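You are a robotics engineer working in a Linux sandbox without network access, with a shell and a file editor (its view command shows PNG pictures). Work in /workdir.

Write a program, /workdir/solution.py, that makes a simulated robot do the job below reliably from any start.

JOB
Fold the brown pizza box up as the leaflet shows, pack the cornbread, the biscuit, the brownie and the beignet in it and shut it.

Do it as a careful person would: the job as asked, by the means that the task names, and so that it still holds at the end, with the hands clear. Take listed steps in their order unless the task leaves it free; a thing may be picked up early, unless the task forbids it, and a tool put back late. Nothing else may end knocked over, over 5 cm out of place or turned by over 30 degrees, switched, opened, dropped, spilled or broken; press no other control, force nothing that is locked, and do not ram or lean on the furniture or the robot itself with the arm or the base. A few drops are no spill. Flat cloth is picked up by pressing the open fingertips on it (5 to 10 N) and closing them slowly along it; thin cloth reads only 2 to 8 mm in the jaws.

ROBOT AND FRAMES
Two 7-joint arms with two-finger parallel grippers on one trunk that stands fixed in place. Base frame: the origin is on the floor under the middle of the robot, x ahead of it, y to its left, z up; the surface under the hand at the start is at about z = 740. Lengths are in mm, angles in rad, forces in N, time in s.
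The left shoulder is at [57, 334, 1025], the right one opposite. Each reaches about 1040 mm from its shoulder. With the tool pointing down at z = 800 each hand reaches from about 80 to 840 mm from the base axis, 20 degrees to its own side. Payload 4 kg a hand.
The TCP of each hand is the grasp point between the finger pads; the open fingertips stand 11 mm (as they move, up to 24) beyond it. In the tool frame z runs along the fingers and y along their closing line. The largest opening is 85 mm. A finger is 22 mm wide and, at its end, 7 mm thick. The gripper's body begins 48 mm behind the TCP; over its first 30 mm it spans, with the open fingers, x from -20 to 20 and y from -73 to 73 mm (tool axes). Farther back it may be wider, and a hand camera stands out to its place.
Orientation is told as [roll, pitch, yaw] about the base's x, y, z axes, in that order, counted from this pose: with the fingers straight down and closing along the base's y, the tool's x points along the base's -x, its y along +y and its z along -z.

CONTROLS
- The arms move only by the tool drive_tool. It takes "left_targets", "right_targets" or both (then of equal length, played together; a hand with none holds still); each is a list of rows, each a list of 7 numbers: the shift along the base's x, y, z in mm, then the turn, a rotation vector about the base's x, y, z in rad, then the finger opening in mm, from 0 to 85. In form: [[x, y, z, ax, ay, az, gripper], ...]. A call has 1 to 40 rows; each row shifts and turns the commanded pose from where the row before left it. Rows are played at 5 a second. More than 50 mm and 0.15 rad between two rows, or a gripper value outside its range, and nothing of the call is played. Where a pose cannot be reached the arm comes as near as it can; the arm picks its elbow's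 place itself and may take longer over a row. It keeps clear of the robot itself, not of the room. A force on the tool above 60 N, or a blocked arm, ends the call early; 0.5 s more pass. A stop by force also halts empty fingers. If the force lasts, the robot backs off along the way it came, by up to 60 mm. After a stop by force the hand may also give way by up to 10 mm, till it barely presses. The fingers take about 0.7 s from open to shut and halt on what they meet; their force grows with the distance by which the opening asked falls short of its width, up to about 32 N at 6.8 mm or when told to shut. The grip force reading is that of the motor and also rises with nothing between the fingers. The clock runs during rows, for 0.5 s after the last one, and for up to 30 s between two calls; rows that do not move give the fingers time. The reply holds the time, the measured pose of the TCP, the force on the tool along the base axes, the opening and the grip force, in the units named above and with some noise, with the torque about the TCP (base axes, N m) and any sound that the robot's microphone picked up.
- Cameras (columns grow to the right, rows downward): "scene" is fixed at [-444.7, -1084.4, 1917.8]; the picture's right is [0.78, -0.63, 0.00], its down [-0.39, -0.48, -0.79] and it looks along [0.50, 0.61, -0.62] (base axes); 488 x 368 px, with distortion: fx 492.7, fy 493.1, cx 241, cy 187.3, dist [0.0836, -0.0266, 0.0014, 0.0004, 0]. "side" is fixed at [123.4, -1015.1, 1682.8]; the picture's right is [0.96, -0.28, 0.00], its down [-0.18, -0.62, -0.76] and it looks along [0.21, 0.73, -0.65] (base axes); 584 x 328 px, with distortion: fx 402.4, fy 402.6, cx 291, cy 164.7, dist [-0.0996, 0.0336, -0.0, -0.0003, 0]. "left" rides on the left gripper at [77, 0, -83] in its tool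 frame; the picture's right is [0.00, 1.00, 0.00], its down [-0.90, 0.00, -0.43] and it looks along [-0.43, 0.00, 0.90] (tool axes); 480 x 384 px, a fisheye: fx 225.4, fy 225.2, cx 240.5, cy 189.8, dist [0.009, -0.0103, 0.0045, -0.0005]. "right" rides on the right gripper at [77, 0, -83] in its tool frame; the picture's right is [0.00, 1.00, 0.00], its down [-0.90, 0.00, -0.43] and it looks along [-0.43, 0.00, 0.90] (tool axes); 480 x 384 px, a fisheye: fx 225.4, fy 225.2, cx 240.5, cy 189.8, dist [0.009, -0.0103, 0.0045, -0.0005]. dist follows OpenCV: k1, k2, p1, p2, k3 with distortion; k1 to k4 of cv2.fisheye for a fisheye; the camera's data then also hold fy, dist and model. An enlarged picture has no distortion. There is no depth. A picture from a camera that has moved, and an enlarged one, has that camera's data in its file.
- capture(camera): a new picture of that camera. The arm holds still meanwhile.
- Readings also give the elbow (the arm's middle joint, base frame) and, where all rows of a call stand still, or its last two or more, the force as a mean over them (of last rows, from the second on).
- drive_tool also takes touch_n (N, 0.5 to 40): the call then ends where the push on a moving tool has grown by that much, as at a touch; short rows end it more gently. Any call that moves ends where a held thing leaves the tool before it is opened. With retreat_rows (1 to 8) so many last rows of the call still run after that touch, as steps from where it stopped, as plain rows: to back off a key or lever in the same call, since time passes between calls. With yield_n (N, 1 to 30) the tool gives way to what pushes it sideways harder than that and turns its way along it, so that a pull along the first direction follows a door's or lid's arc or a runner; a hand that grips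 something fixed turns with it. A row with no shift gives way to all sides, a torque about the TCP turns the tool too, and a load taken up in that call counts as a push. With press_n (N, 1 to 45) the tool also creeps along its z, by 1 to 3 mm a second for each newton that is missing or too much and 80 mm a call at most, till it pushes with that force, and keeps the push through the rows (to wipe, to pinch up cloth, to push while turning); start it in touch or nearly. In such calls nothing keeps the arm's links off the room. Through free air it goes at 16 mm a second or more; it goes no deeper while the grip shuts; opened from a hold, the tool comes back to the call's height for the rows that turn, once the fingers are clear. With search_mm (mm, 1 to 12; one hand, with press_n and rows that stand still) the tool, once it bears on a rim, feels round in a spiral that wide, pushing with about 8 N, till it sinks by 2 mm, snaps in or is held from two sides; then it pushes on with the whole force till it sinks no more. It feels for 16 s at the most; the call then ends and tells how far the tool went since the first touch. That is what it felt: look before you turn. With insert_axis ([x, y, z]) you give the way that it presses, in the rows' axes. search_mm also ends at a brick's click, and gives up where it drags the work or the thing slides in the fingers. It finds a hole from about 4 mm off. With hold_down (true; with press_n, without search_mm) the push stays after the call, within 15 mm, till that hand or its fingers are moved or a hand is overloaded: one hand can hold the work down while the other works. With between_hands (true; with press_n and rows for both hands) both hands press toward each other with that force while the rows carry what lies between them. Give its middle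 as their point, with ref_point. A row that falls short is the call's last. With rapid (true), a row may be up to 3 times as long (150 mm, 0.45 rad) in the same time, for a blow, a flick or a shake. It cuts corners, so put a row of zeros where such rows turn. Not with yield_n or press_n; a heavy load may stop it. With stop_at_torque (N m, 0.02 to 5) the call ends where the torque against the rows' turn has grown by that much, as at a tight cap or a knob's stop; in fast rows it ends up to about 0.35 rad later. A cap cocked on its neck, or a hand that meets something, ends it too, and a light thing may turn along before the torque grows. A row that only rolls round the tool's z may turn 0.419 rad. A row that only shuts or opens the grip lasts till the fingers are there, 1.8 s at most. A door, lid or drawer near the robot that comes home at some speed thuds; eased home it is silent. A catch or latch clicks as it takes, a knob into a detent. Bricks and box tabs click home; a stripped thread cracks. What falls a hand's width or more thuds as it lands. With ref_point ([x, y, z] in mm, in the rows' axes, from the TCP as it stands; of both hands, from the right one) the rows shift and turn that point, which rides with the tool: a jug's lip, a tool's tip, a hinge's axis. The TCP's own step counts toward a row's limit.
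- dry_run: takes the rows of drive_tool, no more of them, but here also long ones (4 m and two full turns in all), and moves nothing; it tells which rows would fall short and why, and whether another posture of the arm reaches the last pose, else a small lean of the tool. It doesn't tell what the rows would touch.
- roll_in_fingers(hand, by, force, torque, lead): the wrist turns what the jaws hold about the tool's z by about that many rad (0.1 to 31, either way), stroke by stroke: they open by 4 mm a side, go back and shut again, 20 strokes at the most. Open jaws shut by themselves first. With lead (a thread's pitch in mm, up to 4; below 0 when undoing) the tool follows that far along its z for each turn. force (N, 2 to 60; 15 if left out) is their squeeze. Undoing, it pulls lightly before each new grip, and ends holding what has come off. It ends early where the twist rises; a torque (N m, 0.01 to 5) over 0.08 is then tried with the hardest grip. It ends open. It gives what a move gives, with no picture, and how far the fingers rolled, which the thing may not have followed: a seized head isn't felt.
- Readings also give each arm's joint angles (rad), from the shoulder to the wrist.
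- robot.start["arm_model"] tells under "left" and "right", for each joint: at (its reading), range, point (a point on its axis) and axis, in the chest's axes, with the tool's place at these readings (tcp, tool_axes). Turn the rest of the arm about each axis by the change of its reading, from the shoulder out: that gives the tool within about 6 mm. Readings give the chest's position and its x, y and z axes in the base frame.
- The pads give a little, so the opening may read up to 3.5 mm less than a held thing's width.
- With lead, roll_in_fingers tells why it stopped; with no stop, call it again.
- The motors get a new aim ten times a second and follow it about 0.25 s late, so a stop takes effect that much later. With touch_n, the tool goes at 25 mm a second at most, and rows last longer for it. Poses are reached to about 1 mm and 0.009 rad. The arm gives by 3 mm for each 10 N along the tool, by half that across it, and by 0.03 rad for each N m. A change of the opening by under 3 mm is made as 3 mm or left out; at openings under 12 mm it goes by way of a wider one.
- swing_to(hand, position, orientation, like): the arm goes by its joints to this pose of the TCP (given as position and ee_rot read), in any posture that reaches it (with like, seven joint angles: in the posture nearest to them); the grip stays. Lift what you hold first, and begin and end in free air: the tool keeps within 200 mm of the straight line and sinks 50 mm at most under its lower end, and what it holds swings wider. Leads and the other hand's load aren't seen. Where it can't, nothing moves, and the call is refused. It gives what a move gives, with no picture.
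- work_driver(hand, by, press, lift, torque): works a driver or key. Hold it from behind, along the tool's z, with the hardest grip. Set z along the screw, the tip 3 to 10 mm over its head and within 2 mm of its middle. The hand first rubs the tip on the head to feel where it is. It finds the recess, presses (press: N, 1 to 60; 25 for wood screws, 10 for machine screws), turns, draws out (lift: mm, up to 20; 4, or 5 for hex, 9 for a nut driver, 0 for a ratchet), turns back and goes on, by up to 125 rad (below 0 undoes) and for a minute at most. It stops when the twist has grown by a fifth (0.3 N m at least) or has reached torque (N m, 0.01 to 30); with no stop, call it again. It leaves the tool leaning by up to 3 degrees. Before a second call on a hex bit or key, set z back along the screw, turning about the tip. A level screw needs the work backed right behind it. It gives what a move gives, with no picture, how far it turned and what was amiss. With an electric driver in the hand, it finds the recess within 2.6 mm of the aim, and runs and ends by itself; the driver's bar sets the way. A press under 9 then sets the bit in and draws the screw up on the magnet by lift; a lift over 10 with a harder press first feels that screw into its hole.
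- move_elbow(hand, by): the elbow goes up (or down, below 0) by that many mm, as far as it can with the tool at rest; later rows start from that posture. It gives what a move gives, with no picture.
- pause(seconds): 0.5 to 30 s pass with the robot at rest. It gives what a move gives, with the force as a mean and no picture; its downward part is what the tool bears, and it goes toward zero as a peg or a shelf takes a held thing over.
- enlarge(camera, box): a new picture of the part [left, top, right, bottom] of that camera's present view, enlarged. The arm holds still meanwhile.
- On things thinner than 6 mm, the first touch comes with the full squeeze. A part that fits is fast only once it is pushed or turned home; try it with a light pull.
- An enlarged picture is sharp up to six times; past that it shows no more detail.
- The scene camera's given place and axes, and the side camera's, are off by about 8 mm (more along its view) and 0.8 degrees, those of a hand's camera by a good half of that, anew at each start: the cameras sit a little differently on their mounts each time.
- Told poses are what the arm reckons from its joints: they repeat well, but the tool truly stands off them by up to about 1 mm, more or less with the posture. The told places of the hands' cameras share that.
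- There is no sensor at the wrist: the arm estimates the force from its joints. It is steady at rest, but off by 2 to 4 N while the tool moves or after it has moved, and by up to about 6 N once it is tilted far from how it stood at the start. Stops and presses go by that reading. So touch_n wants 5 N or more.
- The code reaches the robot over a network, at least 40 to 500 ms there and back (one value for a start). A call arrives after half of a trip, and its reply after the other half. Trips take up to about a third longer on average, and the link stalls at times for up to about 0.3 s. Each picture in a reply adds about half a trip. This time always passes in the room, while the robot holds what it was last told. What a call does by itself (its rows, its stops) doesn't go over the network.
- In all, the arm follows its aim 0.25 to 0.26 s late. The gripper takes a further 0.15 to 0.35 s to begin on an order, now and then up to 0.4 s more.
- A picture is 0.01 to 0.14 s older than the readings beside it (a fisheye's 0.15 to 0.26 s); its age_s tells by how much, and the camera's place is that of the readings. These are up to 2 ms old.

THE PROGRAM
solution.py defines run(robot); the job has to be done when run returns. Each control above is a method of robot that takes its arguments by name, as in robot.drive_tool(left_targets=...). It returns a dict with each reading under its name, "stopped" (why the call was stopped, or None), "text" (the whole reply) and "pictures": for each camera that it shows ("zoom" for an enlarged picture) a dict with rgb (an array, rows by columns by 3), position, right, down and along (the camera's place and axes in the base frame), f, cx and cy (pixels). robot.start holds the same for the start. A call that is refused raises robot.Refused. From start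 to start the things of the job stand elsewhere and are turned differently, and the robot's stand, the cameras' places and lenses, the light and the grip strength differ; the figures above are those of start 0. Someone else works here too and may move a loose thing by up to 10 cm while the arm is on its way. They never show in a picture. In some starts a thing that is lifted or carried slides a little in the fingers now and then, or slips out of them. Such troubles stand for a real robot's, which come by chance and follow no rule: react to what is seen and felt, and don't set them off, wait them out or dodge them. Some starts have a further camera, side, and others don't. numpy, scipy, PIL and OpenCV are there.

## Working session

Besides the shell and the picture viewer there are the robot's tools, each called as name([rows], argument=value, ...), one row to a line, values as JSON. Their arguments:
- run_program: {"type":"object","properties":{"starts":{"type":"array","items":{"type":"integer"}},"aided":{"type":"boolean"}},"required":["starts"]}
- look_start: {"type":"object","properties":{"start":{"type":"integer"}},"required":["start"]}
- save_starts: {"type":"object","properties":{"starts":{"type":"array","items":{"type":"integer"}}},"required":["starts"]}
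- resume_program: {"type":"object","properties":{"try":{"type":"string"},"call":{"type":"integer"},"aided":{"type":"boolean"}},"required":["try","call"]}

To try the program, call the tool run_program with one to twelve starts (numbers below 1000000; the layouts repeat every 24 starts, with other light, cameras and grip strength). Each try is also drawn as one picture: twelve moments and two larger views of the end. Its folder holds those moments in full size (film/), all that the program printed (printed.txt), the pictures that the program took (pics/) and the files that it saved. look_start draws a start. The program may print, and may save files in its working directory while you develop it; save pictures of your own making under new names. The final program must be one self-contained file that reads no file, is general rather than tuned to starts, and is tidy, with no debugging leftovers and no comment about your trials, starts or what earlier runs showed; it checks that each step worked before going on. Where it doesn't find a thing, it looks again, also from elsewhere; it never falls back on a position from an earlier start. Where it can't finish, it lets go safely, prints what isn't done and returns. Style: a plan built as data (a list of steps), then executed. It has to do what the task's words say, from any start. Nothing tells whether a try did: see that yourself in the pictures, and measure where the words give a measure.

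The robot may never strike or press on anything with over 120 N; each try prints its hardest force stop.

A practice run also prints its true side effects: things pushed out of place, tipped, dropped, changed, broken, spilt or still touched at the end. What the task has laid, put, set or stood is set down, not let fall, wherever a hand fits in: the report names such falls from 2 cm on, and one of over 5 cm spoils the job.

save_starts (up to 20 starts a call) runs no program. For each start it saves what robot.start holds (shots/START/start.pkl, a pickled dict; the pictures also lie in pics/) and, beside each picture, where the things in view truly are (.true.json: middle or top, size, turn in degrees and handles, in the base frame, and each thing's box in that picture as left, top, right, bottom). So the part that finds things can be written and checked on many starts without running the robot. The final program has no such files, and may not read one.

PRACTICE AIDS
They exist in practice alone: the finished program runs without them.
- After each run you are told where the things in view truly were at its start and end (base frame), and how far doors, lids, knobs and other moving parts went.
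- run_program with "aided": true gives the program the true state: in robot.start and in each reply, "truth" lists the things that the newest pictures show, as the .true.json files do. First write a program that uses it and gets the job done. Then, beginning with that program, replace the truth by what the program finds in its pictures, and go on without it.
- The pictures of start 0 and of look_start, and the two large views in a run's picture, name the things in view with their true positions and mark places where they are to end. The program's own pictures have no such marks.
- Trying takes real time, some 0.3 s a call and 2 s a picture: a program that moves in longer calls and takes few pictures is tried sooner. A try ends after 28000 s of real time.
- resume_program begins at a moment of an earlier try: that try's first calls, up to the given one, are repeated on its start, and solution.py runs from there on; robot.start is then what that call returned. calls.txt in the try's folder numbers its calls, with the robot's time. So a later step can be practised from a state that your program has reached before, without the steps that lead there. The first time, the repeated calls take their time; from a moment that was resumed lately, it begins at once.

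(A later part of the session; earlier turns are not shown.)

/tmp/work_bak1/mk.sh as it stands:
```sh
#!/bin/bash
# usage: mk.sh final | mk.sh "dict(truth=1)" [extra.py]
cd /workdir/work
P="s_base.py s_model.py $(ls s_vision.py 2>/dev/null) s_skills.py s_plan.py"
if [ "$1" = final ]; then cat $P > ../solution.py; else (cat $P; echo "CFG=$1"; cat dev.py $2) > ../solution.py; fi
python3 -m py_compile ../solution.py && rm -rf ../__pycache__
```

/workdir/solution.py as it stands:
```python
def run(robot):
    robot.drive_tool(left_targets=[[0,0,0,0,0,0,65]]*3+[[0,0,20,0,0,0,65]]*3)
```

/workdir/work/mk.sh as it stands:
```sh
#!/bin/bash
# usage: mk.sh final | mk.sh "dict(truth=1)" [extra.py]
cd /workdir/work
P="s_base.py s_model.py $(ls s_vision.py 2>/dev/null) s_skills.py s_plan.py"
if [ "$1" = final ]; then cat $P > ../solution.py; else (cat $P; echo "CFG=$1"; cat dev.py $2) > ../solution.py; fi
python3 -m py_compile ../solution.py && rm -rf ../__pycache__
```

```bash
cd /workdir/work; cat dev.py; cat res.py; ls; ls ../runs | tail -30
```

```text
# ================= DEV ONLY =================
import sys, pickle, traceback, time as _time
np.set_printoptions(precision=1, suppress=True, linewidth=220)
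LOG = open('log.txt', 'w')
_print=print
def log(*a): _print(*a, file=LOG, flush=True)
TN = {'right side':'near wall','left side':'far wall','right front ear':'near front ear','left front ear':'far front ear','right back ear':'near back ear','left back ear':'far back ear',
      'right lid wing':'near wing','left lid wing':'far wing','lid flap':'flap','brown pizza box':'box'}
AB = {'near wall':'NW','far wall':'FW','near front ear':'nfe','far front ear':'ffe','near back ear':'nbe','far back ear':'fbe','near wing':'nwg','far wing':'fwg','flap':'flap','front wall':'FR','wall top':'WT','inner wall':'IW','back wall':'BW','lid':'lid'}
class D: truth={}; now={}; seen={}; job=None; n=0; shots=[]; step=''
class Spy:
    def __init__(s, r): s.r=r; s.start=r.start; s.Refused=r.Refused; s.take(r.start)
    def take(s, r):
        if 'truth' in r:
            D.now={}
            for t in r['truth']:
                n=t['name'].replace('brown pizza box ',''); D.now[TN.get(n,n)]=t
            D.truth.update(D.now)
        return r
    def __getattr__(s, k):
        f=getattr(s.r,k)
        def g(**kw):
            r=s.take(f(**kw))
            if k=='capture': D.shots.append((kw['camera'],r['pictures'][kw['camera']],{q:r[q] for q in r if q.startswith(('left_','right_','time'))},dict(D.now)))
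            return r
        return g
def true_place():
    b=D.truth['box']; c=np.array(b['centre'][:2],float); yaw=b['yaw']%360-180
    A=[(0,0)];P=[c]
    for n in ('near wall','far wall','front wall','back wall'):
        if n in D.now: A.append(PANELS[n].hinge);P.append(D.now[n]['pivot'][:2])
    A=np.array(A,float);P=np.array(P);a=A-A.mean(0);p=P-P.mean(0)
    if len(A)>3 and b['tilt']<2:
        y=np.degrees(np.arctan2((a[:,0]*p[:,1]-a[:,1]*p[:,0]).sum(),(a*p).sum()))
        yaw=float(np.clip(y,yaw-.5,yaw+.5)); c=P.mean(0)-turn(Z,yaw)[:2,:2]@A.mean(0)
    return np.array([*c,yaw])
def changes():
    A={AB[n]:round(t['now']) for n,t in D.now.items() if n in AB}
    if 'box' in D.now: b=D.now['box']; A['box']=(*[round(x) for x in b['centre']],round(b['yaw']%360-180),b['tilt'])
    for n in FOODS:
        if n in D.now: A[n[:4]]=(*[round(x) for x in D.now[n]['centre']],D.now[n]['tilt'])
    o=' '.join(f"{n}{a}".replace(' ','') for n,a in sorted(A.items()) if D.seen.get(n,0)!=a); D.seen.update(A); return o
def report(arms, hands, aims=None):
    r=arms.reply; box=D.job.box or Frame(); v=lambda a,f='%.0f':','.join(f%x for x in a)
    fr=sys._getframe(1); names=[]
    while fr:
        if fr.f_code.co_name not in('follow','_follow_','_wait_','report','run','carry_out','<module>','<lambda>') and fr.f_code.co_filename==report.__code__.co_filename: names.append(f'{fr.f_code.co_name}:{fr.f_lineno}')
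        fr=fr.f_back
    std=('time','position','ee_rot','ft_force','wrist_torque','gripper_width','grasp_force','joint angles','elbow','chest','joints allow','mean force','stops so far')
    ex=[l for l in r['text'].split('\n') if l and not any(k in l.split(':')[0] for k in std)]
    o=[]
    for h in hands:
        m=arms.measured(h); tip=box.local(m.position+m.axes[:,2]*tip_length(m.opening))
        e=(m.position-aims[h].position)@box.axes if aims else None
        o.append(f"{h[0]}[{v(tip)}] F[{v(arms.force(h)@box.axes)}] w{m.opening:.0f}/{r[h+'_grasp_force']:.0f}"+(f" e[{v(e)}]" if aims and np.abs(e).max()>2.5 else ''))
    log(' t%.0f'%r['time'],names[0].split(':')[0][:3] if len(names)>1 else '',names[min(1,len(names)-1)] if names[0].split(':')[0] in('travel','press','set_opening') else names[0],*o,'|',changes(),*['!'+e[:200] for e in ex])
_follow=Arms.follow
def _follow_(s, step=40, still=0, touch=None, **paths):
    aims={h:(p if isinstance(p,Pose) else p[-1]) for h,p in paths.items()}
    n=max(1 if isinstance(p,Pose) else len(p) for p in paths.values()); k=CFG.get('fine')
    if k and n>k+1:
        for i in range(0,n,k): _follow_(s,step,still*(i+k>=n),touch,**{h:p[i:i+k] for h,p in paths.items()}); log('     ',elbows(D.job),*[np.array(s.reply[h+'_joint angles']) for h in paths],'Fo',s.force(OTHER[list(paths)[0]]))
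        return
    try: _follow(s,step,still,touch,**paths)
    finally: report(s,list(paths),aims)
Arms.follow=_follow_
_wait=Arms.wait
def _wait_(s,seconds): _wait(s,seconds); report(s,HANDS if seconds>1 else ['left'])
Arms.wait=_wait_
def dump(job, kw):
    D.n+=1
    shots=[(c,{**p,'rgb':cv2.imencode('.png',p['rgb'])[1]},r,t) for c,p,r,t in D.shots]; D.now={}
    for s in D.shots: D.now.update(s[3])
    st={k:v for k,v in job.__dict__.items() if k in('table_edge','free_until','locked')}
    if job.box: st['state']=job.box.state
    st['foods']={n:(f.place,f.rest) for n,f in job.foods.items()}; st['cams']={h:(c.mount,c.table_colour) for h,c in job.cameras.items()}
    pickle.dump(dict(step=D.step,kw=kw,shots=shots,truth=dict(D.truth),now=dict(D.now),place=true_place() if 'box' in D.truth else None,job=st,t=job.arms.reply['time']),open('look%03d.pkl'%D.n,'wb')); D.shots=[]
def elbows(job):
    r=job.arms.reply
    return ' '.join(f"{h[0]}E{np.round(r[h+'_elbow']).astype(int).tolist()} j1 {r[h+'_joint angles'][0]:.1f} j7 {r[h+'_joint angles'][6]:.1f}".replace(', ',',') for h in HANDS)
_look=Job.look
def look(job, unsure=(), hands=HANDS):
    try: return _look(job,unsure,hands)
    finally:
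        dump(job,dict(unsure=list(unsure))); b=job.box
        log('LOOK',D.n,b.place,'err',b.place-true_place() if 'box' in D.now else '',*[f"{AB[n]}={b.angles[n]:.0f}" for n in unsure],elbows(job),changes())
Job.look=look
_lf=Job.look_at_food
def look_at_food(job, view=None):
    seen=_lf(job,view); dump(job,dict(food=seen))
    log('FOOD',D.n,*[f"{n[:4]}{job.foods[n].place}r{job.foods[n].rest:.0f}"+(f"e{job.foods[n].place[:2]-D.now[n]['centre'][:2]}" if n in D.now else '') for n in seen],changes())
    if view: log('TABLE',job.table_edge,job.free_until,job.box.place,*[c.mount for c in job.cameras.values()])
    return seen
Job.look_at_food=look_at_food
_st=still_there
def still_there(job,name,tolerance):
    low=job.arms.measured('left').position[2]<TABLE+100; f=None
    try: f=_st(job,name,tolerance if not(low and CFG.get('lenient')) else 999); return f
    except Trouble:
        if not(low and CFG.get('lenient')): raise
    finally:
        dump(job,dict(still=name)); log('FOOD',D.n,'still',f and (f.place-job.foods[name].place,f.place[:2]-D.now[name]['centre'][:2] if name in D.now else ''),changes())
_ih=in_hand
def in_hand(job,name):
    global seen_mean
    sm=seen_mean; v=[]
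    def seen_mean(x): v.append((sm(x),np.isfinite(x).mean())); return v[-1][0]
    try: r=_ih(job,name)
    finally: seen_mean=sm
    dump(job,dict(hand=name)); log('FOOD',D.n,'hand %s %.2f %.2f'%(name,*v[0]),D.now.get(name,{}).get('centre'),changes()); return r
_cg=choose_grip
def choose_grip(job,food):
    g=_cg(job,food); log('GRIP',g); return g
def print(*a): _print(*a); log('PRINT',*a)
_carry=carry_out
def carry_out(job, step, refused):
    D.step=step.title; log('=====',D.titles.index(step.title),step.title,'t%.1f'%job.arms.reply['time'],'real %.0f'%(_time.time()-D.t0))
    ok=_carry(job,step,refused); log('  ->',ok,job.box and {AB[n]:round(a) for n,a in job.box.angles.items() if abs(a)>2}); return ok
_init=Job.__init__
def init(job, robot):
    D.job=job; _init(job,robot)
    st=CFG.get('job')
    if st:
        for h in HANDS:
            job.arms.aim[h]=job.arms.aim[h]._replace(opening=0 if job.arms.aim[h].opening<2 else job.arms.aim[h].opening)
            job.cameras[h].mount[:],job.cameras[h].table_colour=st['cams'][h][0],np.array(st['cams'][h][1])
        job.box=Box(); job.box.state=np.array(st['state']); job.table_edge,job.free_until,job.locked=st['table_edge'],st['free_until'],st['locked']
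        for n,(p,r) in st['foods'].items(): f=job.foods[n]=Food(n,0,0); f.place=np.array(p); f.rest=r
Job.__init__=init
_run=run
def run(robot):
    D.t0=_time.time()
    global PLAN
    D.titles=[s.title for s in PLAN]; PLAN=PLAN[CFG.get('first',0):CFG.get('last',99)]
    try: _run(Spy(robot))
    except SystemExit: pass
    except Exception: log(traceback.format_exc()); _print(traceback.format_exc()[-300:])
# usage: res.py RUN STEP [last] [extra cfg] [extra.py] : build solution.py to resume RUN at the start of plan step STEP; prints the call number
import sys,re,pickle,subprocess,numpy as np
run,step=sys.argv[1],int(sys.argv[2]); last=int(sys.argv[3]) if len(sys.argv)>3 else 99
L=open(f'/workdir/runs/{run}/log.txt').read().split('\n'); i=next(k for k,l in enumerate(L) if l.startswith(f'===== {step} '))
n=[int(l.split()[1]) for l in L[:i] if l.startswith(('LOOK','FOOD'))][-1]
d=pickle.load(open(f'/workdir/runs/{run}/look{n:03d}.pkl','rb'))
def plain(o):
    if isinstance(o,dict): return {k:plain(v) for k,v in o.items()}
    if isinstance(o,(list,tuple,np.ndarray)): return [plain(v) for v in o]
    return o if isinstance(o,(bool,str,type(None))) else bool(o) if isinstance(o,np.bool_) else round(float(o),2)
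C=[l.split() for l in open(f'/workdir/runs/{run}/calls.txt') if l[0].isdigit()]
call=max(int(c[0]) for c in C if c[3].startswith('drive') and float(c[1])<=d['t']+.06)
cfg=f"dict(first={step},last={last},job={plain(d['job'])},{sys.argv[4] if len(sys.argv)>4 else ''})"
subprocess.run(['/workdir/work/mk.sh',cfg,*sys.argv[5:]]); print('resume',run,'call',call,'t',d['t'])
b.sh
back.py
bak
beig_cases.pkl
beig_res.pkl
cam.py
cr.py
dev.py
e1.py
e10.py
e11.py
e12.py
e13.py
e14.py
e15.py
e16.py
e17.py
e2.py
e3.py
e4.py
e5.py
e6.py
e7.py
e8.py
e9.py
ev.py
f1.py
front.py
gf.py
gm.py
gs.py
ky.py
leaf1.png
leaf2.png
leaf3.png
lib.py
lifts.py
m.png
m2.png
m_left0.png
m_left1.png
m_right0.png
m_right1.png
m_scene0.png
m_scene1.png
mk.sh
mont.py
mv.py
ortho.png
ov.py
p.sh
res.py
rl.py
s_base.py
s_model.py
s_plan.py
s_skills.py
s_vision.py
sh1.py
smoke.py
st.py
st2.py
st3.py
summ.py
tab.py
tab2.py
tab3.py
v1.py
v10.py
v11.py
v12.py
v13.py
v2.py
v3.py
v4.py
v5.py
v6.py
v7.py
v8.py
v9.py
vd.py
vl.py
x1.py
x2.py
xa.py
xbase.py
xg.py
xh.py
xi.py
xj.py
xk.py
045_start67
045_start68
045_start69
045_start70
045_start71
045_start73
046_start70
047_start70
048_start54
048_start61
048_start67
048_start69
049_start1022
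049_start51
049_start70
049_start73
050_start73
051_start74
051_start75
051_start76
051_start77
051_start78
051_start79
051_start80
051_start81
051_start82
051_start83
051_start84
051_start85
052_start76
```

```bash
cd /workdir/runs; awk '/^===== 5/,/^===== 6/' 051_start75/log.txt | cut -c1-210 | head -60; echo; awk '/^===== 6/,/^===== 7/' 051_start74/log.txt | cut -c1-230 | head -70
```

```text
===== 5 roll the front wall and lock it t285.7 real 732
 t290 tra hover:699 l[1,223,100] F[1,1,-2] w0/28 r[0,-28,98] F[-0,-2,-1] w0/28 | 
LOOK 16 [ 432.7 -170.5   -0.6] err [-0.7  0.3 -0.4] lE[287,258,1372] j1 0.3 j7 -0.9 rE[232,-263,1403] j1 0.4 j7 -1.1 
 t293 tra roll_front:889 l[-0,220,11] F[-1,1,0] w0/29 r[-1,-31,18] F[1,-1,1] w0/29 | 
 t295 pre roll_front:890 r[-1,-30,5] F[-2,-0,9] w0/29 e[-0,1,4] | 
 t297 pre roll_front:890 r[-1,-30,4] F[-7,-2,37] w0/29 e[1,1,15] | 
 t298 lif lift_edge:758 r[-1,-30,4] F[-8,-7,38] w0/29 e[1,-2,15] | 
 t300 lif lift_edge:760 l[-0,221,-0] F[-2,2,6] w0/29 e[-0,-1,5] | box(434,-171,741,0,0)
 t302 lif lift_edge:762 l[1,211,-0] F[-1,15,10] w0/29 e[1,10,4] | WT0
 t306 lif lift_edge:763 l[1,179,49] F[-1,6,8] w0/29 e[1,4,5] | IW55 WT12
 t308 lif lift_edge:766 l[0,226,9] F[1,2,-2] w0/29 | IW24 WT1
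 t310 lif lift_edge:760 l[-0,222,-0] F[-2,4,8] w0/28 e[-0,1,4] | 
 t312 lif lift_edge:762 l[1,214,-0] F[-4,22,13] w0/29 e[1,13,5] | IW25 WT0
 t315 lif lift_edge:763 l[0,174,45] F[-1,2,-3] w0/29 | FR16 IW50 WT12
 t318 lif lift_edge:766 l[1,225,10] F[-0,-1,-1] w0/29 | FR1 IW25 WT1
 t319 lif lift_edge:760 l[0,223,-0] F[-1,3,6] w0/29 e[0,1,5] | 
 t322 lif lift_edge:762 l[2,212,-0] F[-2,20,12] w0/29 e[2,13,4] | FR0 IW28
 t325 lif lift_edge:763 l[1,173,45] F[-0,2,-2] w0/29 | FR18 IW50 WT12
 t328 lif lift_edge:766 l[1,226,9] F[-0,0,-1] w0/29 | FR3 IW25 WT2
 t329 lif lift_edge:760 l[0,223,-0] F[-2,6,8] w0/29 e[0,2,4] | 
 t332 lif lift_edge:762 l[3,211,-0] F[-2,19,12] w0/29 e[3,12,5] | FR0 IW32 WT1 box(435,-171,741,0,0)
 t335 lif lift_edge:763 l[1,172,45] F[-1,2,-1] w0/29 | FR18 IW50 WT12
 t338 lif lift_edge:766 l[1,226,9] F[-2,1,0] w0/29 | FR4 IW25 WT2
 t342  roll_front:892 l[2,189,38] F[-1,4,-2] w0/29 | FR11 IW40 WT8
 t344  roll_front:893 l[2,151,68] F[0,2,-1] w0/30 | FR32 IW50 WT12
 t347  roll_front:894 l[2,88,77] F[0,3,0] w38/0 | FR91 FW79 IW40 NW80 WT9 ffe92 nfe92
 t349  roll_front:897 l[2,73,54] F[-3,2,9] w39/2 e[2,-3,6] | FR92 IW76 WT17 box(435,-170,741,0,0) ffe102 nfe103
 t351  roll_front:899 l[2,72,53] F[-6,9,27] w41/17 e[2,-3,17] | FW80 IW89 WT9 ffe100 nfe101
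 t353  roll_front:899 l[2,72,52] F[-9,10,36] w42/33 e[2,-4,23] | FW81 IW96 NW81 WT5 ffe98 nfe99
 t355  roll_front:899 l[2,73,49] F[-9,8,40] w42/26 e[2,-6,25] | FR91 FW82 IW105 NW83 WT3 ffe96 nfe96
 t356  roll_front:899 l[3,80,37] F[-4,7,29] w30/22 e[3,-3,17] | FR90 FW85 IW118 NW85 WT28 ffe90 nfe90
 t363  roll_front:899 l[2,86,19] F[4,-1,0] w15/2 r[1,-30,5] F[-6,-5,36] w0/29 e[3,-2,15] | FW88 IW121 NW88 WT50
 t363  roll_front:899 l[2,86,19] F[4,-1,0] w15/2 r[1,-30,5] F[-6,-5,36] w0/29 e[3,-2,15] | 
 t363  roll_front:899 l[2,86,19] F[4,-1,0] w15/2 | 
 t365 set roll_front:902 l[2,89,18] F[3,3,1] w9/27 | WT58
 t367  roll_front:903 l[1,89,18] F[-2,5,11] w9/27 e[1,1,6] | IW120 WT59
 t368 tra roll_front:908 r[-2,-27,70] F[-1,-1,-0] w0/29 | WT60
 t370  roll_front:909 r[-68,89,91] F[0,-2,0] w0/29 | box(435,-170,742,0,0)
 t371 tra roll_front:910 r[-68,89,80] F[-1,-3,1] w0/28 | 
 t373 pre roll_front:911 r[-68,89,62] F[-1,-1,1] w0/29 | 
 t375 pre roll_front:911 r[-68,90,62] F[-4,-6,30] w0/29 e[-1,1,11] | BW-1 IW119 WT61 box(435,-170,743,0,1)
 t376 pre roll_front:911 r[-68,90,61] F[-5,-6,38] w0/29 e[0,1,15] | IW118 WT62
 t385  roll_front:912 l[2,89,16] F[-0,4,9] w9/27 r[-67,90,61] F[-4,-6,36] w0/29 | IW109 WT72 box(435,-170,743,-1,1)
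 t387 tra roll_front:913 r[-0,-30,130] F[-1,-1,-1] w0/29 | BW0 IW108 box(435,-171,742,-1,0)
 t390 set let_go:212 l[2,88,20] F[-1,-0,2] w45/1 e[2,-0,5] | FR87 IW94 WT54 box(435,-164,741,0,0) ffe89 nfe89
 t392 tra watch:687 l[1,88,126] F[-0,-1,0] w45/0 e[-1,-0,-4] r[-0,-30,130] F[-1,-1,-1] w0/29 | FR52 FW84 IW71 NW85 WT40 box(434,-171,742,0,0) ffe83 nfe83
 t395 tra watch:690 l[-0,45,174] F[-1,-0,-0] w0/29 r[1,-200,175] F[-2,1,-0] w0/29 | 
LOOK 17 [ 434.6 -171.5   -0.5] err [ 0.2 -0.1 -0.1] FR=51 WT=28 IW=81 lE[240,127,1347] j1 0.9 j7 -2.4 rE[189,-295,1424] j1 0.3 j7 -1.1 
 t400 tra hover:699 l[0,223,100] F[-1,-0,-2] w0/28 r[-1,-30,99] F[-0,-2,0] w0/30 | 
LOOK 18 [ 433.8 -171.    -0.5] err [-0.6  0.4 -0.1] lE[283,250,1373] j1 0.4 j7 -0.8 rE[233,-261,1402] j1 0.4 j7 -1.1 
 t404 tra roll_front:889 l[-0,221,12] F[0,-0,-1] w0/28 r[1,-30,18] F[-0,-1,-0] w0/29 | 
 t406 pre roll_front:890 r[0,-30,5] F[-1,-1,10] w0/29 e[-1,-0,4] | box(434,-171,741,0,0)
 t407 pre roll_front:890 r[0,-30,4] F[-6,-2,32] w0/29 e[-0,-0,13] | 
 t408 lif lift_edge:758 r[0,-30,4] F[-7,-7,33] w0/29 e[-0,-3,13] | 
 t410 lif lift_edge:760 l[0,222,-0] F[-2,3,7] w0/29 e[0,1,4] | box(435,-171,741,0,0)
 t412 lif lift_edge:762 l[1,205,-0] F[-1,8,9] w0/29 e[1,3,4] | 
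 t416 lif lift_edge:763 l[0,175,45] F[0,1,-1] w0/29 | 
 t418 lif lift_edge:766 l[0,226,9] F[-1,2,-1] w0/29 | 
 t420 lif lift_edge:760 l[0,223,-0] F[-0,2,7] w0/29 e[0,2,5] | 
 t422 lif lift_edge:762 l[2,204,-0] F[0,5,7] w0/29 e[2,4,5] | 

===== 6 fold the near wing t391.3 real 859
 t394 tra hover:699 l[1,30,110] F[-1,-2,0] w0/28 r[0,-270,109] F[-0,0,0] w0/28 | 
LOOK 22 [ 386.4 -212.3   -0.3] err [-1.2  0.3  0. ] lE[242,90,1319] j1 0.9 j7 -2.6 rE[207,-397,1414] j1 -0.4 j7 -0.9 
 t397 tra drag:726 l[-0,30,16] F[1,-2,1] w0/28 r[0,-270,17] F[2,1,0] w0/28 | 
 t399 pre drag:729 l[-0,30,3] F[-0,1,5] w0/25 e[0,-0,3] r[0,-270,3] F[0,0,6] w0/24 e[-0,-0,3] | 
 t400 pre drag:729 l[-0,30,2] F[-1,3,18] w0/25 e[1,-2,13] r[0,-270,3] F[-2,1,19] w0/25 e[0,-0,9] | 
 t404 dra drag:730 l[34,130,3] F[1,0,2] w0/24 e[-4,-23,14] r[36,-169,3] F[-0,1,1] w0/25 e[-4,-21,9] | box(415,-136,742,1,0) !stopped in row 18 (right hand): the force on the tool passed its limit at 60 N (the readings are from aft
PRINT fold the near wing: stopped in row 18 (right hand): the force on the tool passed its limit at 60 N (the readings are from after the stop); the commanded pose is now the measured one
 t407 tra recover:1220 l[34,130,130] F[1,-1,-1] w0/28 r[37,-170,129] F[1,1,-1] w0/28 | box(415,-136,741,1,0)
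 t408 tra watch:687 l[34,130,129] F[1,-1,-1] w0/28 r[37,-170,129] F[1,1,-1] w0/28 | 
 t410 tra watch:690 l[-0,20,175] F[1,0,-0] w0/28 r[-0,-200,176] F[1,0,-0] w0/28 | fbe80 nbe81 nwg1
LOOK 23 [ 413.7 -135.7    0.7] err [-1.   0.4  0. ] nwg=0 lE[232,94,1328] j1 1.0 j7 -2.6 rE[149,-342,1436] j1 -0.1 j7 -1.1 
 t413 tra watch:690 l[0,20,176] F[0,-2,0] w0/28 r[1,-200,175] F[1,0,-0] w0/28 | 
LOOK 24 [ 413.3 -136.2    0.9] err [-1.5 -0.   0.3] nwg=0 lE[238,145,1358] j1 0.8 j7 -2.5 rE[166,-325,1432] j1 0.1 j7 -1.4 
 t416 tra hover:699 l[-1,31,110] F[0,-2,0] w0/28 r[-0,-271,110] F[0,1,1] w0/28 | 
LOOK 25 [ 413.7 -135.9    0.7] err [-1.   0.3  0.1] lE[255,140,1345] j1 0.8 j7 -2.4 rE[220,-353,1413] j1 -0.1 j7 -1.1 
 t418 tra drag:726 l[0,30,17] F[2,-1,-0] w0/28 r[-0,-270,17] F[1,1,-0] w0/28 | 
 t420 pre drag:729 l[1,30,3] F[0,-0,6] w0/26 r[-0,-269,3] F[-0,1,8] w0/25 e[0,1,3] | 
 t422 pre drag:729 l[1,30,2] F[-0,2,14] w0/25 e[1,-1,7] r[-0,-269,3] F[-0,1,14] w0/25 e[1,1,6] | 
 t422 pre drag:729 l[1,30,3] F[1,1,16] w0/25 e[1,-2,9] r[-0,-269,3] F[-1,1,19] w0/25 e[1,1,8] | 
 t424 dra drag:730 l[13,70,3] F[1,-6,12] w0/25 e[0,-6,9] r[10,-231,3] F[-0,-9,16] w0/25 e[2,-5,8] | box(424,-106,741,1,0)
 t426 tra watch:687 l[-1,31,130] F[-0,0,-1] w0/28 r[-1,-270,130] F[1,0,-2] w0/28 | box(423,-104,742,1,0)
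 t428 tra watch:690 l[-0,20,174] F[-1,-1,-1] w0/29 r[-0,-200,175] F[1,-1,-1] w0/28 | 
LOOK 26 [ 421.6 -103.3    0.7] err [-1.7  0.6  0. ] lE[241,176,1372] j1 0.7 j7 -2.4 rE[169,-310,1431] j1 0.2 j7 -1.5 
 t432 tra hover:699 l[-144,-221,101] F[2,0,0] w0/28 r[20,-245,99] F[1,0,0] w0/28 | 
LOOK 27 [ 421.2 -103.3    0.8] err [-2.1  0.5  0.2] lE[188,16,1274] j1 1.2 j7 -2.8 rE[267,-393,1386] j1 -0.3 j7 -0.8 
 t435 tra crease:808 l[-142,-222,14] F[1,1,0] w0/28 r[20,-245,19] F[1,-0,-1] w0/28 | 
 t436 pre crease:809 r[20,-244,7] F[-1,-1,11] w0/25 e[0,0,5] | 
 t438 pre crease:809 r[20,-244,6] F[-4,-1,32] w0/25 e[1,1,14] | 
 t439 lif lift_edge:758 r[20,-244,6] F[1,0,31] w0/25 e[4,1,14] | 
 t441 lif lift_edge:760 l[-142,-222,1] F[2,1,6] w0/28 e[-0,-0,4] | 
 t443 lif lift_edge:762 l[-133,-224,1] F[-11,2,9] w0/28 e[-11,-2,4] | nwg0
 t446 lif lift_edge:763 l[-117,-224,34] F[-9,1,2] w0/27 e[-10,-2,1] | box(424,-103,741,0,0) nwg46
 t448 lif lift_edge:766 l[-147,-223,10] F[1,-1,3] w0/28 | box(424,-103,742,0,0) nwg19
 t452  crease:814 l[-101,-223,33] F[-5,-3,-1] w0/28 e[-4,-1,-2] | nwg82
 t454  crease:818 l[-60,-223,19] F[-3,-1,6] w0/28 e[-1,-1,4] | box(424,-103,741,0,0) nwg148
 t463  crease:820 l[-60,-223,19] F[-2,-1,6] w0/28 r[21,-244,6] F[2,1,31] w0/24 | box(425,-104,742,0,0) nwg150
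 t467  crease:821 l[-123,-223,102] F[0,0,0] w0/28 | nwg89
 t469 tra crease:823 r[16,-244,100] F[1,1,-0] w0/28 | box(424,-104,742,0,0)
 t470 tra watch:687 l[-123,-222,130] F[0,-1,-0] w0/28 r[16,-245,130] F[0,-1,-0] w0/28 | 
 t473 tra watch:690 l[-1,20,175] F[-0,-1,1] w0/28 r[-0,-200,175] F[-0,-0,-1] w0/28 | 
LOOK 28 [ 422.3 -103.6    0.4] err [-1.3  0.5  0.1] nwg=90 lE[241,169,1369] j1 0.7 j7 -2.4 rE[169,-314,1431] j1 0.2 j7 -1.4 
  -> True {'FR': 90, 'WT': 90, 'IW': 90, 'NW': 90, 'nwg': 90, 'nbe': 83, 'nfe': 90, 'FW': 90, 'fbe': 83, 'ffe': 90}
===== 7 fold the far wing t473.1 real 977
```

```bash
cd /workdir/work; cat rl.py gf.py ov.py; python3 rl.py 051 | cut -c1-250 | head -40
```

```text
import glob,re,sys
for f in sorted(sum([glob.glob('/workdir/runs/%s*/log.txt'%p) for p in sys.argv[1:]],[])):
    L=open(f).read().split('\n'); last=({},0); st={}; on=False; out=[]; k=0
    for l in L:
        if l.startswith('====='): on=l.startswith('===== 5')
        for n,v in re.findall(r'\b(FR|WT|IW)(-?\d+)',l.split('|')[-1] if '|' in l else ''): st[n]=int(v)
        if not on: continue
        m=re.search(r'(lift_edge|roll_front):(\d+) l\[([^\]]*)\] F\[([^\]]*)\]',l)
        if m:
            if m[1]=='lift_edge': k=0; last=(dict(st),m[4]); 
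            else:
                k+=1
                if k==1: out.append('| set %d/%d/%d'%tuple(last[0].get(n,0) for n in('FR','WT','IW')))
                if k<=4: out.append('%d/%d/%d'%tuple(st.get(n,0) for n in('FR','WT','IW')))
    print(f.split('/')[3][:3],f.split('/')[3][9:],*out)
# grasp forces per closing, from calls of the dev log
import re,glob,sys
for f in sorted(sum([glob.glob('/workdir/runs/%s*/log.txt'%p) for p in sys.argv[1:]],[])):
    L=open(f).read().split('\n'); out=[]; cur=None; name=''
    mx=max([int(x) for l in L[:200] for x in re.findall(r'w0/(\d+)',l)] or [0])
    for l in L:
        if l.startswith('====='): name=l.split()[4][:4] if 'pack the' in l else ''
        m=re.search(r'grasp:\d+ l\[[^\]]*\] F\[[^\]]*\] w([\d.]+)/([\d.]+)',l)
        if m:
            if cur is None: cur=[name]; out.append(cur)
            if ' r[' in l: cur.append('X')
            cur.append((m[1],m[2]))
        else:
            if cur is not None and 'not feel' in l: cur.append('NO')
            cur=None
    print(f.split('/')[3][9:],'g%d'%mx,*['%s %s%s:%s%s |'%(c[0],'X '*('X' in c),[x for x in c if type(x) is tuple][-1][0],','.join(x[1] for x in [x for x in c if type(x) is tuple][-3:]),' NO'*('NO' in c)) for c in out])
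# overview of a run: prints, reach problems, stops, panel angles after each step
import sys,re,glob
for f in sorted(glob.glob(f'/workdir/runs/{sys.argv[1]}*/log.txt')):
    L=open(f).read().split('\n'); o=[]; step=''
    for i,l in enumerate(L):
        if l.startswith('====='): step=l.split()[1]
        if 'out of reach' in l: o.append(f"{step}:L{i+1}:reach")
        elif '!stopped' in l: o.append(f"{step}:L{i+1}:{'left' if 'left the tool' in l else 'STOP'}")
    txt='\n'.join(L)
    print(f.split('/')[-2],'drags',len(re.findall(r' dra drag',txt)),'regrip',len(re.findall(r'set let_go.*\n.*set grasp',txt)),'maxgrip',max([0]+[int(x) for x in re.findall(r'hol holds.*? w\d+/(\d+)',txt)]),*[m for m in re.findall(r'(?:LOOK.*?\] )((?:FW|NW|nwg|fwg|flap|BW|lid)=\d+)',txt)],*o[:12])
051 74 | set 0/0/0 0/1/0 | set 0/0/28 8/7/46 30/10/56 86/9/49 91/13/86
051 75 | set 0/0/0 0/1/0 | set 4/2/25 11/8/40 32/12/50 91/9/40 92/17/76 | set 51/40/71 51/40/71 51/40/71 51/40/71 70/42/71 | set 50/41/70 50/41/70 50/41/70 50/41/70 68/43/74 | set 51/42/71 51/42/71 51/42/71 51/42/71 70/43/71 | set 51/38/71 51/38/71 5
051 76 | set 0/0/0 0/1/0 | set 0/1/24 8/9/44 28/13/53 86/10/46 90/14/84
051 77 | set 0/0/0 0/1/0 | set 0/1/25 7/9/44 29/12/54 87/10/45 91/13/80
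051 78 | set 0/0/0 0/0/0 | set 0/0/26 8/8/44 30/12/53 89/9/44 92/15/76
051 79 | set 0/0/0 0/1/0 | set 0/1/26 7/8/45 28/12/55 87/10/47 91/14/86
051 80 | set 0/0/0 0/0/0 | set 5/2/25 13/7/38 33/11/48 90/9/42 92/16/75
051 81 | set 0/0/0 0/1/0 | set 0/1/25 8/9/43 29/13/53 88/10/44 91/14/79
051 82 | set 0/0/0 0/0/0 | set 0/2/22 6/11/43 26/15/53 85/12/46 89/14/83
051 83 | set 0/0/0 0/0/0 | set 0/1/24 6/9/45 28/13/54 86/10/46 91/13/81
051 84 | set 0/0/0 0/0/0 | set 0/2/23 7/10/42 27/14/53 86/11/46 91/15/85
051 85 | set 0/0/0 0/1/0 | set 0/1/26 8/8/44 29/12/54 88/9/46 91/14/80
```

```bash
cd /workdir/runs; for s in 74 76 77 78 80 82 83; do echo == $s; awk '/^===== 5/,/^===== 6/' 051_start$s/log.txt | grep -E 'roll_front:(902|903|911|912)' | cut -c1-170; done; grep -n "drag\|drive" 051_start74/calls.txt | awk '$2>398 && $2<408' | cut -c1-200; grep -c . 051_start74/calls.txt; awk '$2>396 && $2<409' 051_start74/calls.txt | cut -c1-200
```

```text
== 74
 t361 set roll_front:902 l[-0,84,31] F[-5,4,24] w22/29 e[-0,-3,13] | FW86 IW117 NW86 WT36
 t363  roll_front:903 l[0,89,22] F[-2,8,19] w10/22 e[0,1,10] | FR91 FW87 IW123 NW87 WT55
 t369 pre roll_front:911 r[-68,89,63] F[-0,-0,4] w0/28 | 
 t370 pre roll_front:911 r[-68,88,60] F[-0,-3,31] w0/25 e[-0,-1,10] | BW-1 FW89 IW101 NW89 WT80 box(388,-212,742,0,0) !heard: click, click
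 t372 pre roll_front:911 r[-68,88,59] F[-0,-3,41] w0/25 e[0,-1,13] | IW99 WT81 box(388,-212,742,0,1)
 t380  roll_front:912 l[1,87,18] F[2,4,11] w10/21 r[-67,88,58] F[-0,-3,37] w0/25 | FW90 IW86 NW90 WT94 box(387,-212,742,0,1)
== 76
 t288 set roll_front:902 l[-1,80,37] F[-2,-0,30] w24/34 e[-2,-6,20] | FW85 IW118 NW85 WT24
 t290  roll_front:903 l[-1,84,35] F[-3,3,36] w18/27 e[-1,-4,23] | FW86 NW86 WT41
 t296 pre roll_front:911 r[-66,89,63] F[-2,-3,6] w0/26 | WT61
 t298 pre roll_front:911 r[-66,87,59] F[-2,-3,30] w0/33 e[-0,-1,10] | FW89 IW98 NW89 WT82 box(383,-260,742,0,0) !heard: click, click
 t299 pre roll_front:911 r[-66,87,59] F[-2,-5,44] w0/33 e[-0,-1,13] | BW-1 IW91 WT90 box(383,-260,743,0,1)
 t307  roll_front:912 l[-1,87,22] F[-2,4,20] w10/21 r[-66,87,58] F[-2,-4,42] w0/33 | FW90 IW86 NW90 WT94 box(383,-260,742,0,1)
== 77
 t304 set roll_front:902 l[-0,81,34] F[-5,-1,27] w24/16 e[-1,-5,17] | FR89 FW85 IW114 NW85 WT32
 t305  roll_front:903 l[0,85,29] F[-1,1,26] w18/19 e[0,-3,17] | FR90 FW87 IW116 NW87 WT47
 t311 pre roll_front:911 r[-68,89,62] F[-1,0,5] w0/18 | box(379,-210,742,1,0)
 t312 pre roll_front:911 r[-68,90,61] F[-4,-4,32] w0/13 e[1,1,11] | BW-1 IW116 WT63 box(379,-210,742,1,1)
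 t313 pre roll_front:911 r[-68,89,59] F[-4,-2,36] w0/13 e[1,0,12] | FW89 IW100 NW89 WT81 box(379,-210,742,1,0) !heard: click, click
 t314 pre roll_front:911 r[-68,89,59] F[-3,-2,39] w0/13 e[2,0,14] | IW99 box(379,-210,742,1,1)
 t322  roll_front:912 l[1,89,12] F[2,-1,1] w10/14 r[-68,89,59] F[-3,-2,37] w0/14 | IW92 WT88 box(379,-210,742,0,1)
== 78
 t323 set roll_front:902 l[1,84,33] F[-4,5,22] w21/22 e[0,-3,16] | FW86 IW117 NW86 WT36
 t325  roll_front:903 l[2,88,22] F[-2,4,15] w11/14 e[2,0,10] | FW87 IW123 NW87 WT53
 t331 pre roll_front:911 r[-68,89,63] F[3,-0,-1] w0/20 | 
 t332 pre roll_front:911 r[-68,89,60] F[1,-3,28] w0/14 e[-1,-0,10] | BW-1 FW89 IW98 NW89 WT83 box(433,-260,742,0,0) !heard: click, click
 t333 pre roll_front:911 r[-68,89,59] F[1,-2,37] w0/14 e[-0,-0,13] | IW90 WT90
 t342  roll_front:912 l[2,88,16] F[1,1,5] w10/10 r[-68,89,59] F[1,-2,36] w0/14 | FW90 IW86 NW90 WT95
== 80
 t323 set roll_front:902 l[4,88,26] F[-1,7,18] w10/21 e[4,1,9] | FW87 IW123 NW87 WT53
 t324  roll_front:903 l[4,88,25] F[-3,10,22] w9/25 e[4,0,13] | FW88 IW120 NW88 WT59
 t329 pre roll_front:911 r[-68,89,63] F[-0,2,-1] w0/36 | 
 t331 pre roll_front:911 r[-68,90,61] F[-0,-4,33] w0/34 e[-0,-1,10] | BW-1 IW107 WT73 box(434,-173,742,0,1)
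 t332 pre roll_front:911 r[-68,89,60] F[-1,-2,37] w0/35 e[0,-0,11] | FW89 IW100 NW89 WT80 !heard: click, click
 t340  roll_front:912 l[5,88,21] F[0,6,17] w10/27 r[-68,89,59] F[-0,-3,33] w0/35 | IW90 WT90 box(433,-173,742,0,1)
== 82
 t280 set roll_front:902 l[-1,80,33] F[-2,-3,20] w24/23 e[-1,-6,16] | FW85 IW117 NW85 WT30 box(482,-253,741,0,0)
 t281  roll_front:903 l[-0,84,28] F[-5,2,23] w16/25 e[-0,-4,16] | FW87 IW122 NW87 WT42
 t287 pre roll_front:911 r[-68,88,62] F[-1,-3,2] w0/19 | 
 t289 pre roll_front:911 r[-68,88,59] F[-2,-6,28] w0/21 e[-2,1,8] | BW-1 FW89 IW99 NW89 WT81 box(482,-254,742,0,1) !heard: click, click
 t290 pre roll_front:911 r[-68,89,59] F[-3,-8,39] w0/21 e[-1,1,12] | IW94 WT86 box(482,-254,743,0,1)
 t298  roll_front:912 l[1,87,20] F[-2,5,15] w9/17 r[-68,89,58] F[-2,-7,37] w0/21 | FW90 IW86 NW90 WT94
== 83
 t304 set roll_front:902 l[0,83,32] F[-1,-1,18] w22/20 e[0,-4,15] | FW86 IW117 NW86 WT35
 t305  roll_front:903 l[1,87,22] F[-1,1,12] w13/11 e[1,-1,10] | FW87 IW123 NW87 WT49
 t311 pre roll_front:911 r[-69,89,62] F[-0,-2,4] w0/17 e[-1,3,-0] | WT61
 t313 pre roll_front:911 r[-69,89,60] F[-4,-3,27] w0/12 e[0,3,9] | BW-1 FW89 IW105 NW89 WT75
 t314 pre roll_front:911 r[-69,89,59] F[-4,-4,42] w0/12 e[1,3,16] | IW97 WT84 box(528,-280,743,1,1) !heard: click, click
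 t322  roll_front:912 l[2,89,13] F[3,0,2] w10/11 r[-69,88,58] F[-4,-4,40] w0/12 | FW90 IW86 NW90 WT94 box(528,-280,742,1,1)
197:197 398.8 s drive_tool
198:198 400.2 s drive_tool
199:199 404.4 s drive_tool
200:200 406.8 s drive_tool
459
196 397.0 s drive_tool
197 398.8 s drive_tool
198 400.2 s drive_tool
199 404.4 s drive_tool
200 406.8 s drive_tool
201 408.0 s drive_tool
```

```bash
cd /workdir/runs; grep -l "limit at 60" */log.txt | while read f; do echo $f $(grep -c "limit at 60" $f); grep "limit at 60" $f | grep -v ^PRINT | cut -c1-220; done | tail -40
```

```text
026_start40/log.txt 2
 t161  fold_ears:816 r[-41,-79,26] F[0,-2,-1] w0/18 e[6,-18,4] | NW105 WT0 box(418,-194,742,13,0) fbe81 nbe3 !stopped in row 34 (left hand): the force on the tool passed its limit at 60 N (the readings are from after the
027_start40/log.txt 2
 t173  fold_ears:816 r[-39,-83,25] F[-1,-2,-1] w0/18 e[3,-12,3] | BW0 FR0 NW104 box(419,-195,741,14,0) nbe2 !stopped in row 3 (left hand): the force on the tool passed its limit at 60 N (the readings are from after the s
035_start1022/log.txt 2
 t367 dra drag:716 l[-11,120,3] F[1,0,2] w0/31 e[6,-27,12] r[-8,-181,3] F[-0,0,2] w0/32 e[8,-26,10] | box(427,-97,741,0,0) !stopped in row 17 (right hand): the force on the tool passed its limit at 60 N (the readings are
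051_start74/log.txt 2
 t404 dra drag:730 l[34,130,3] F[1,0,2] w0/24 e[-4,-23,14] r[36,-169,3] F[-0,1,1] w0/25 e[-4,-21,9] | box(415,-136,742,1,0) !stopped in row 18 (right hand): the force on the tool passed its limit at 60 N (the readings ar
```

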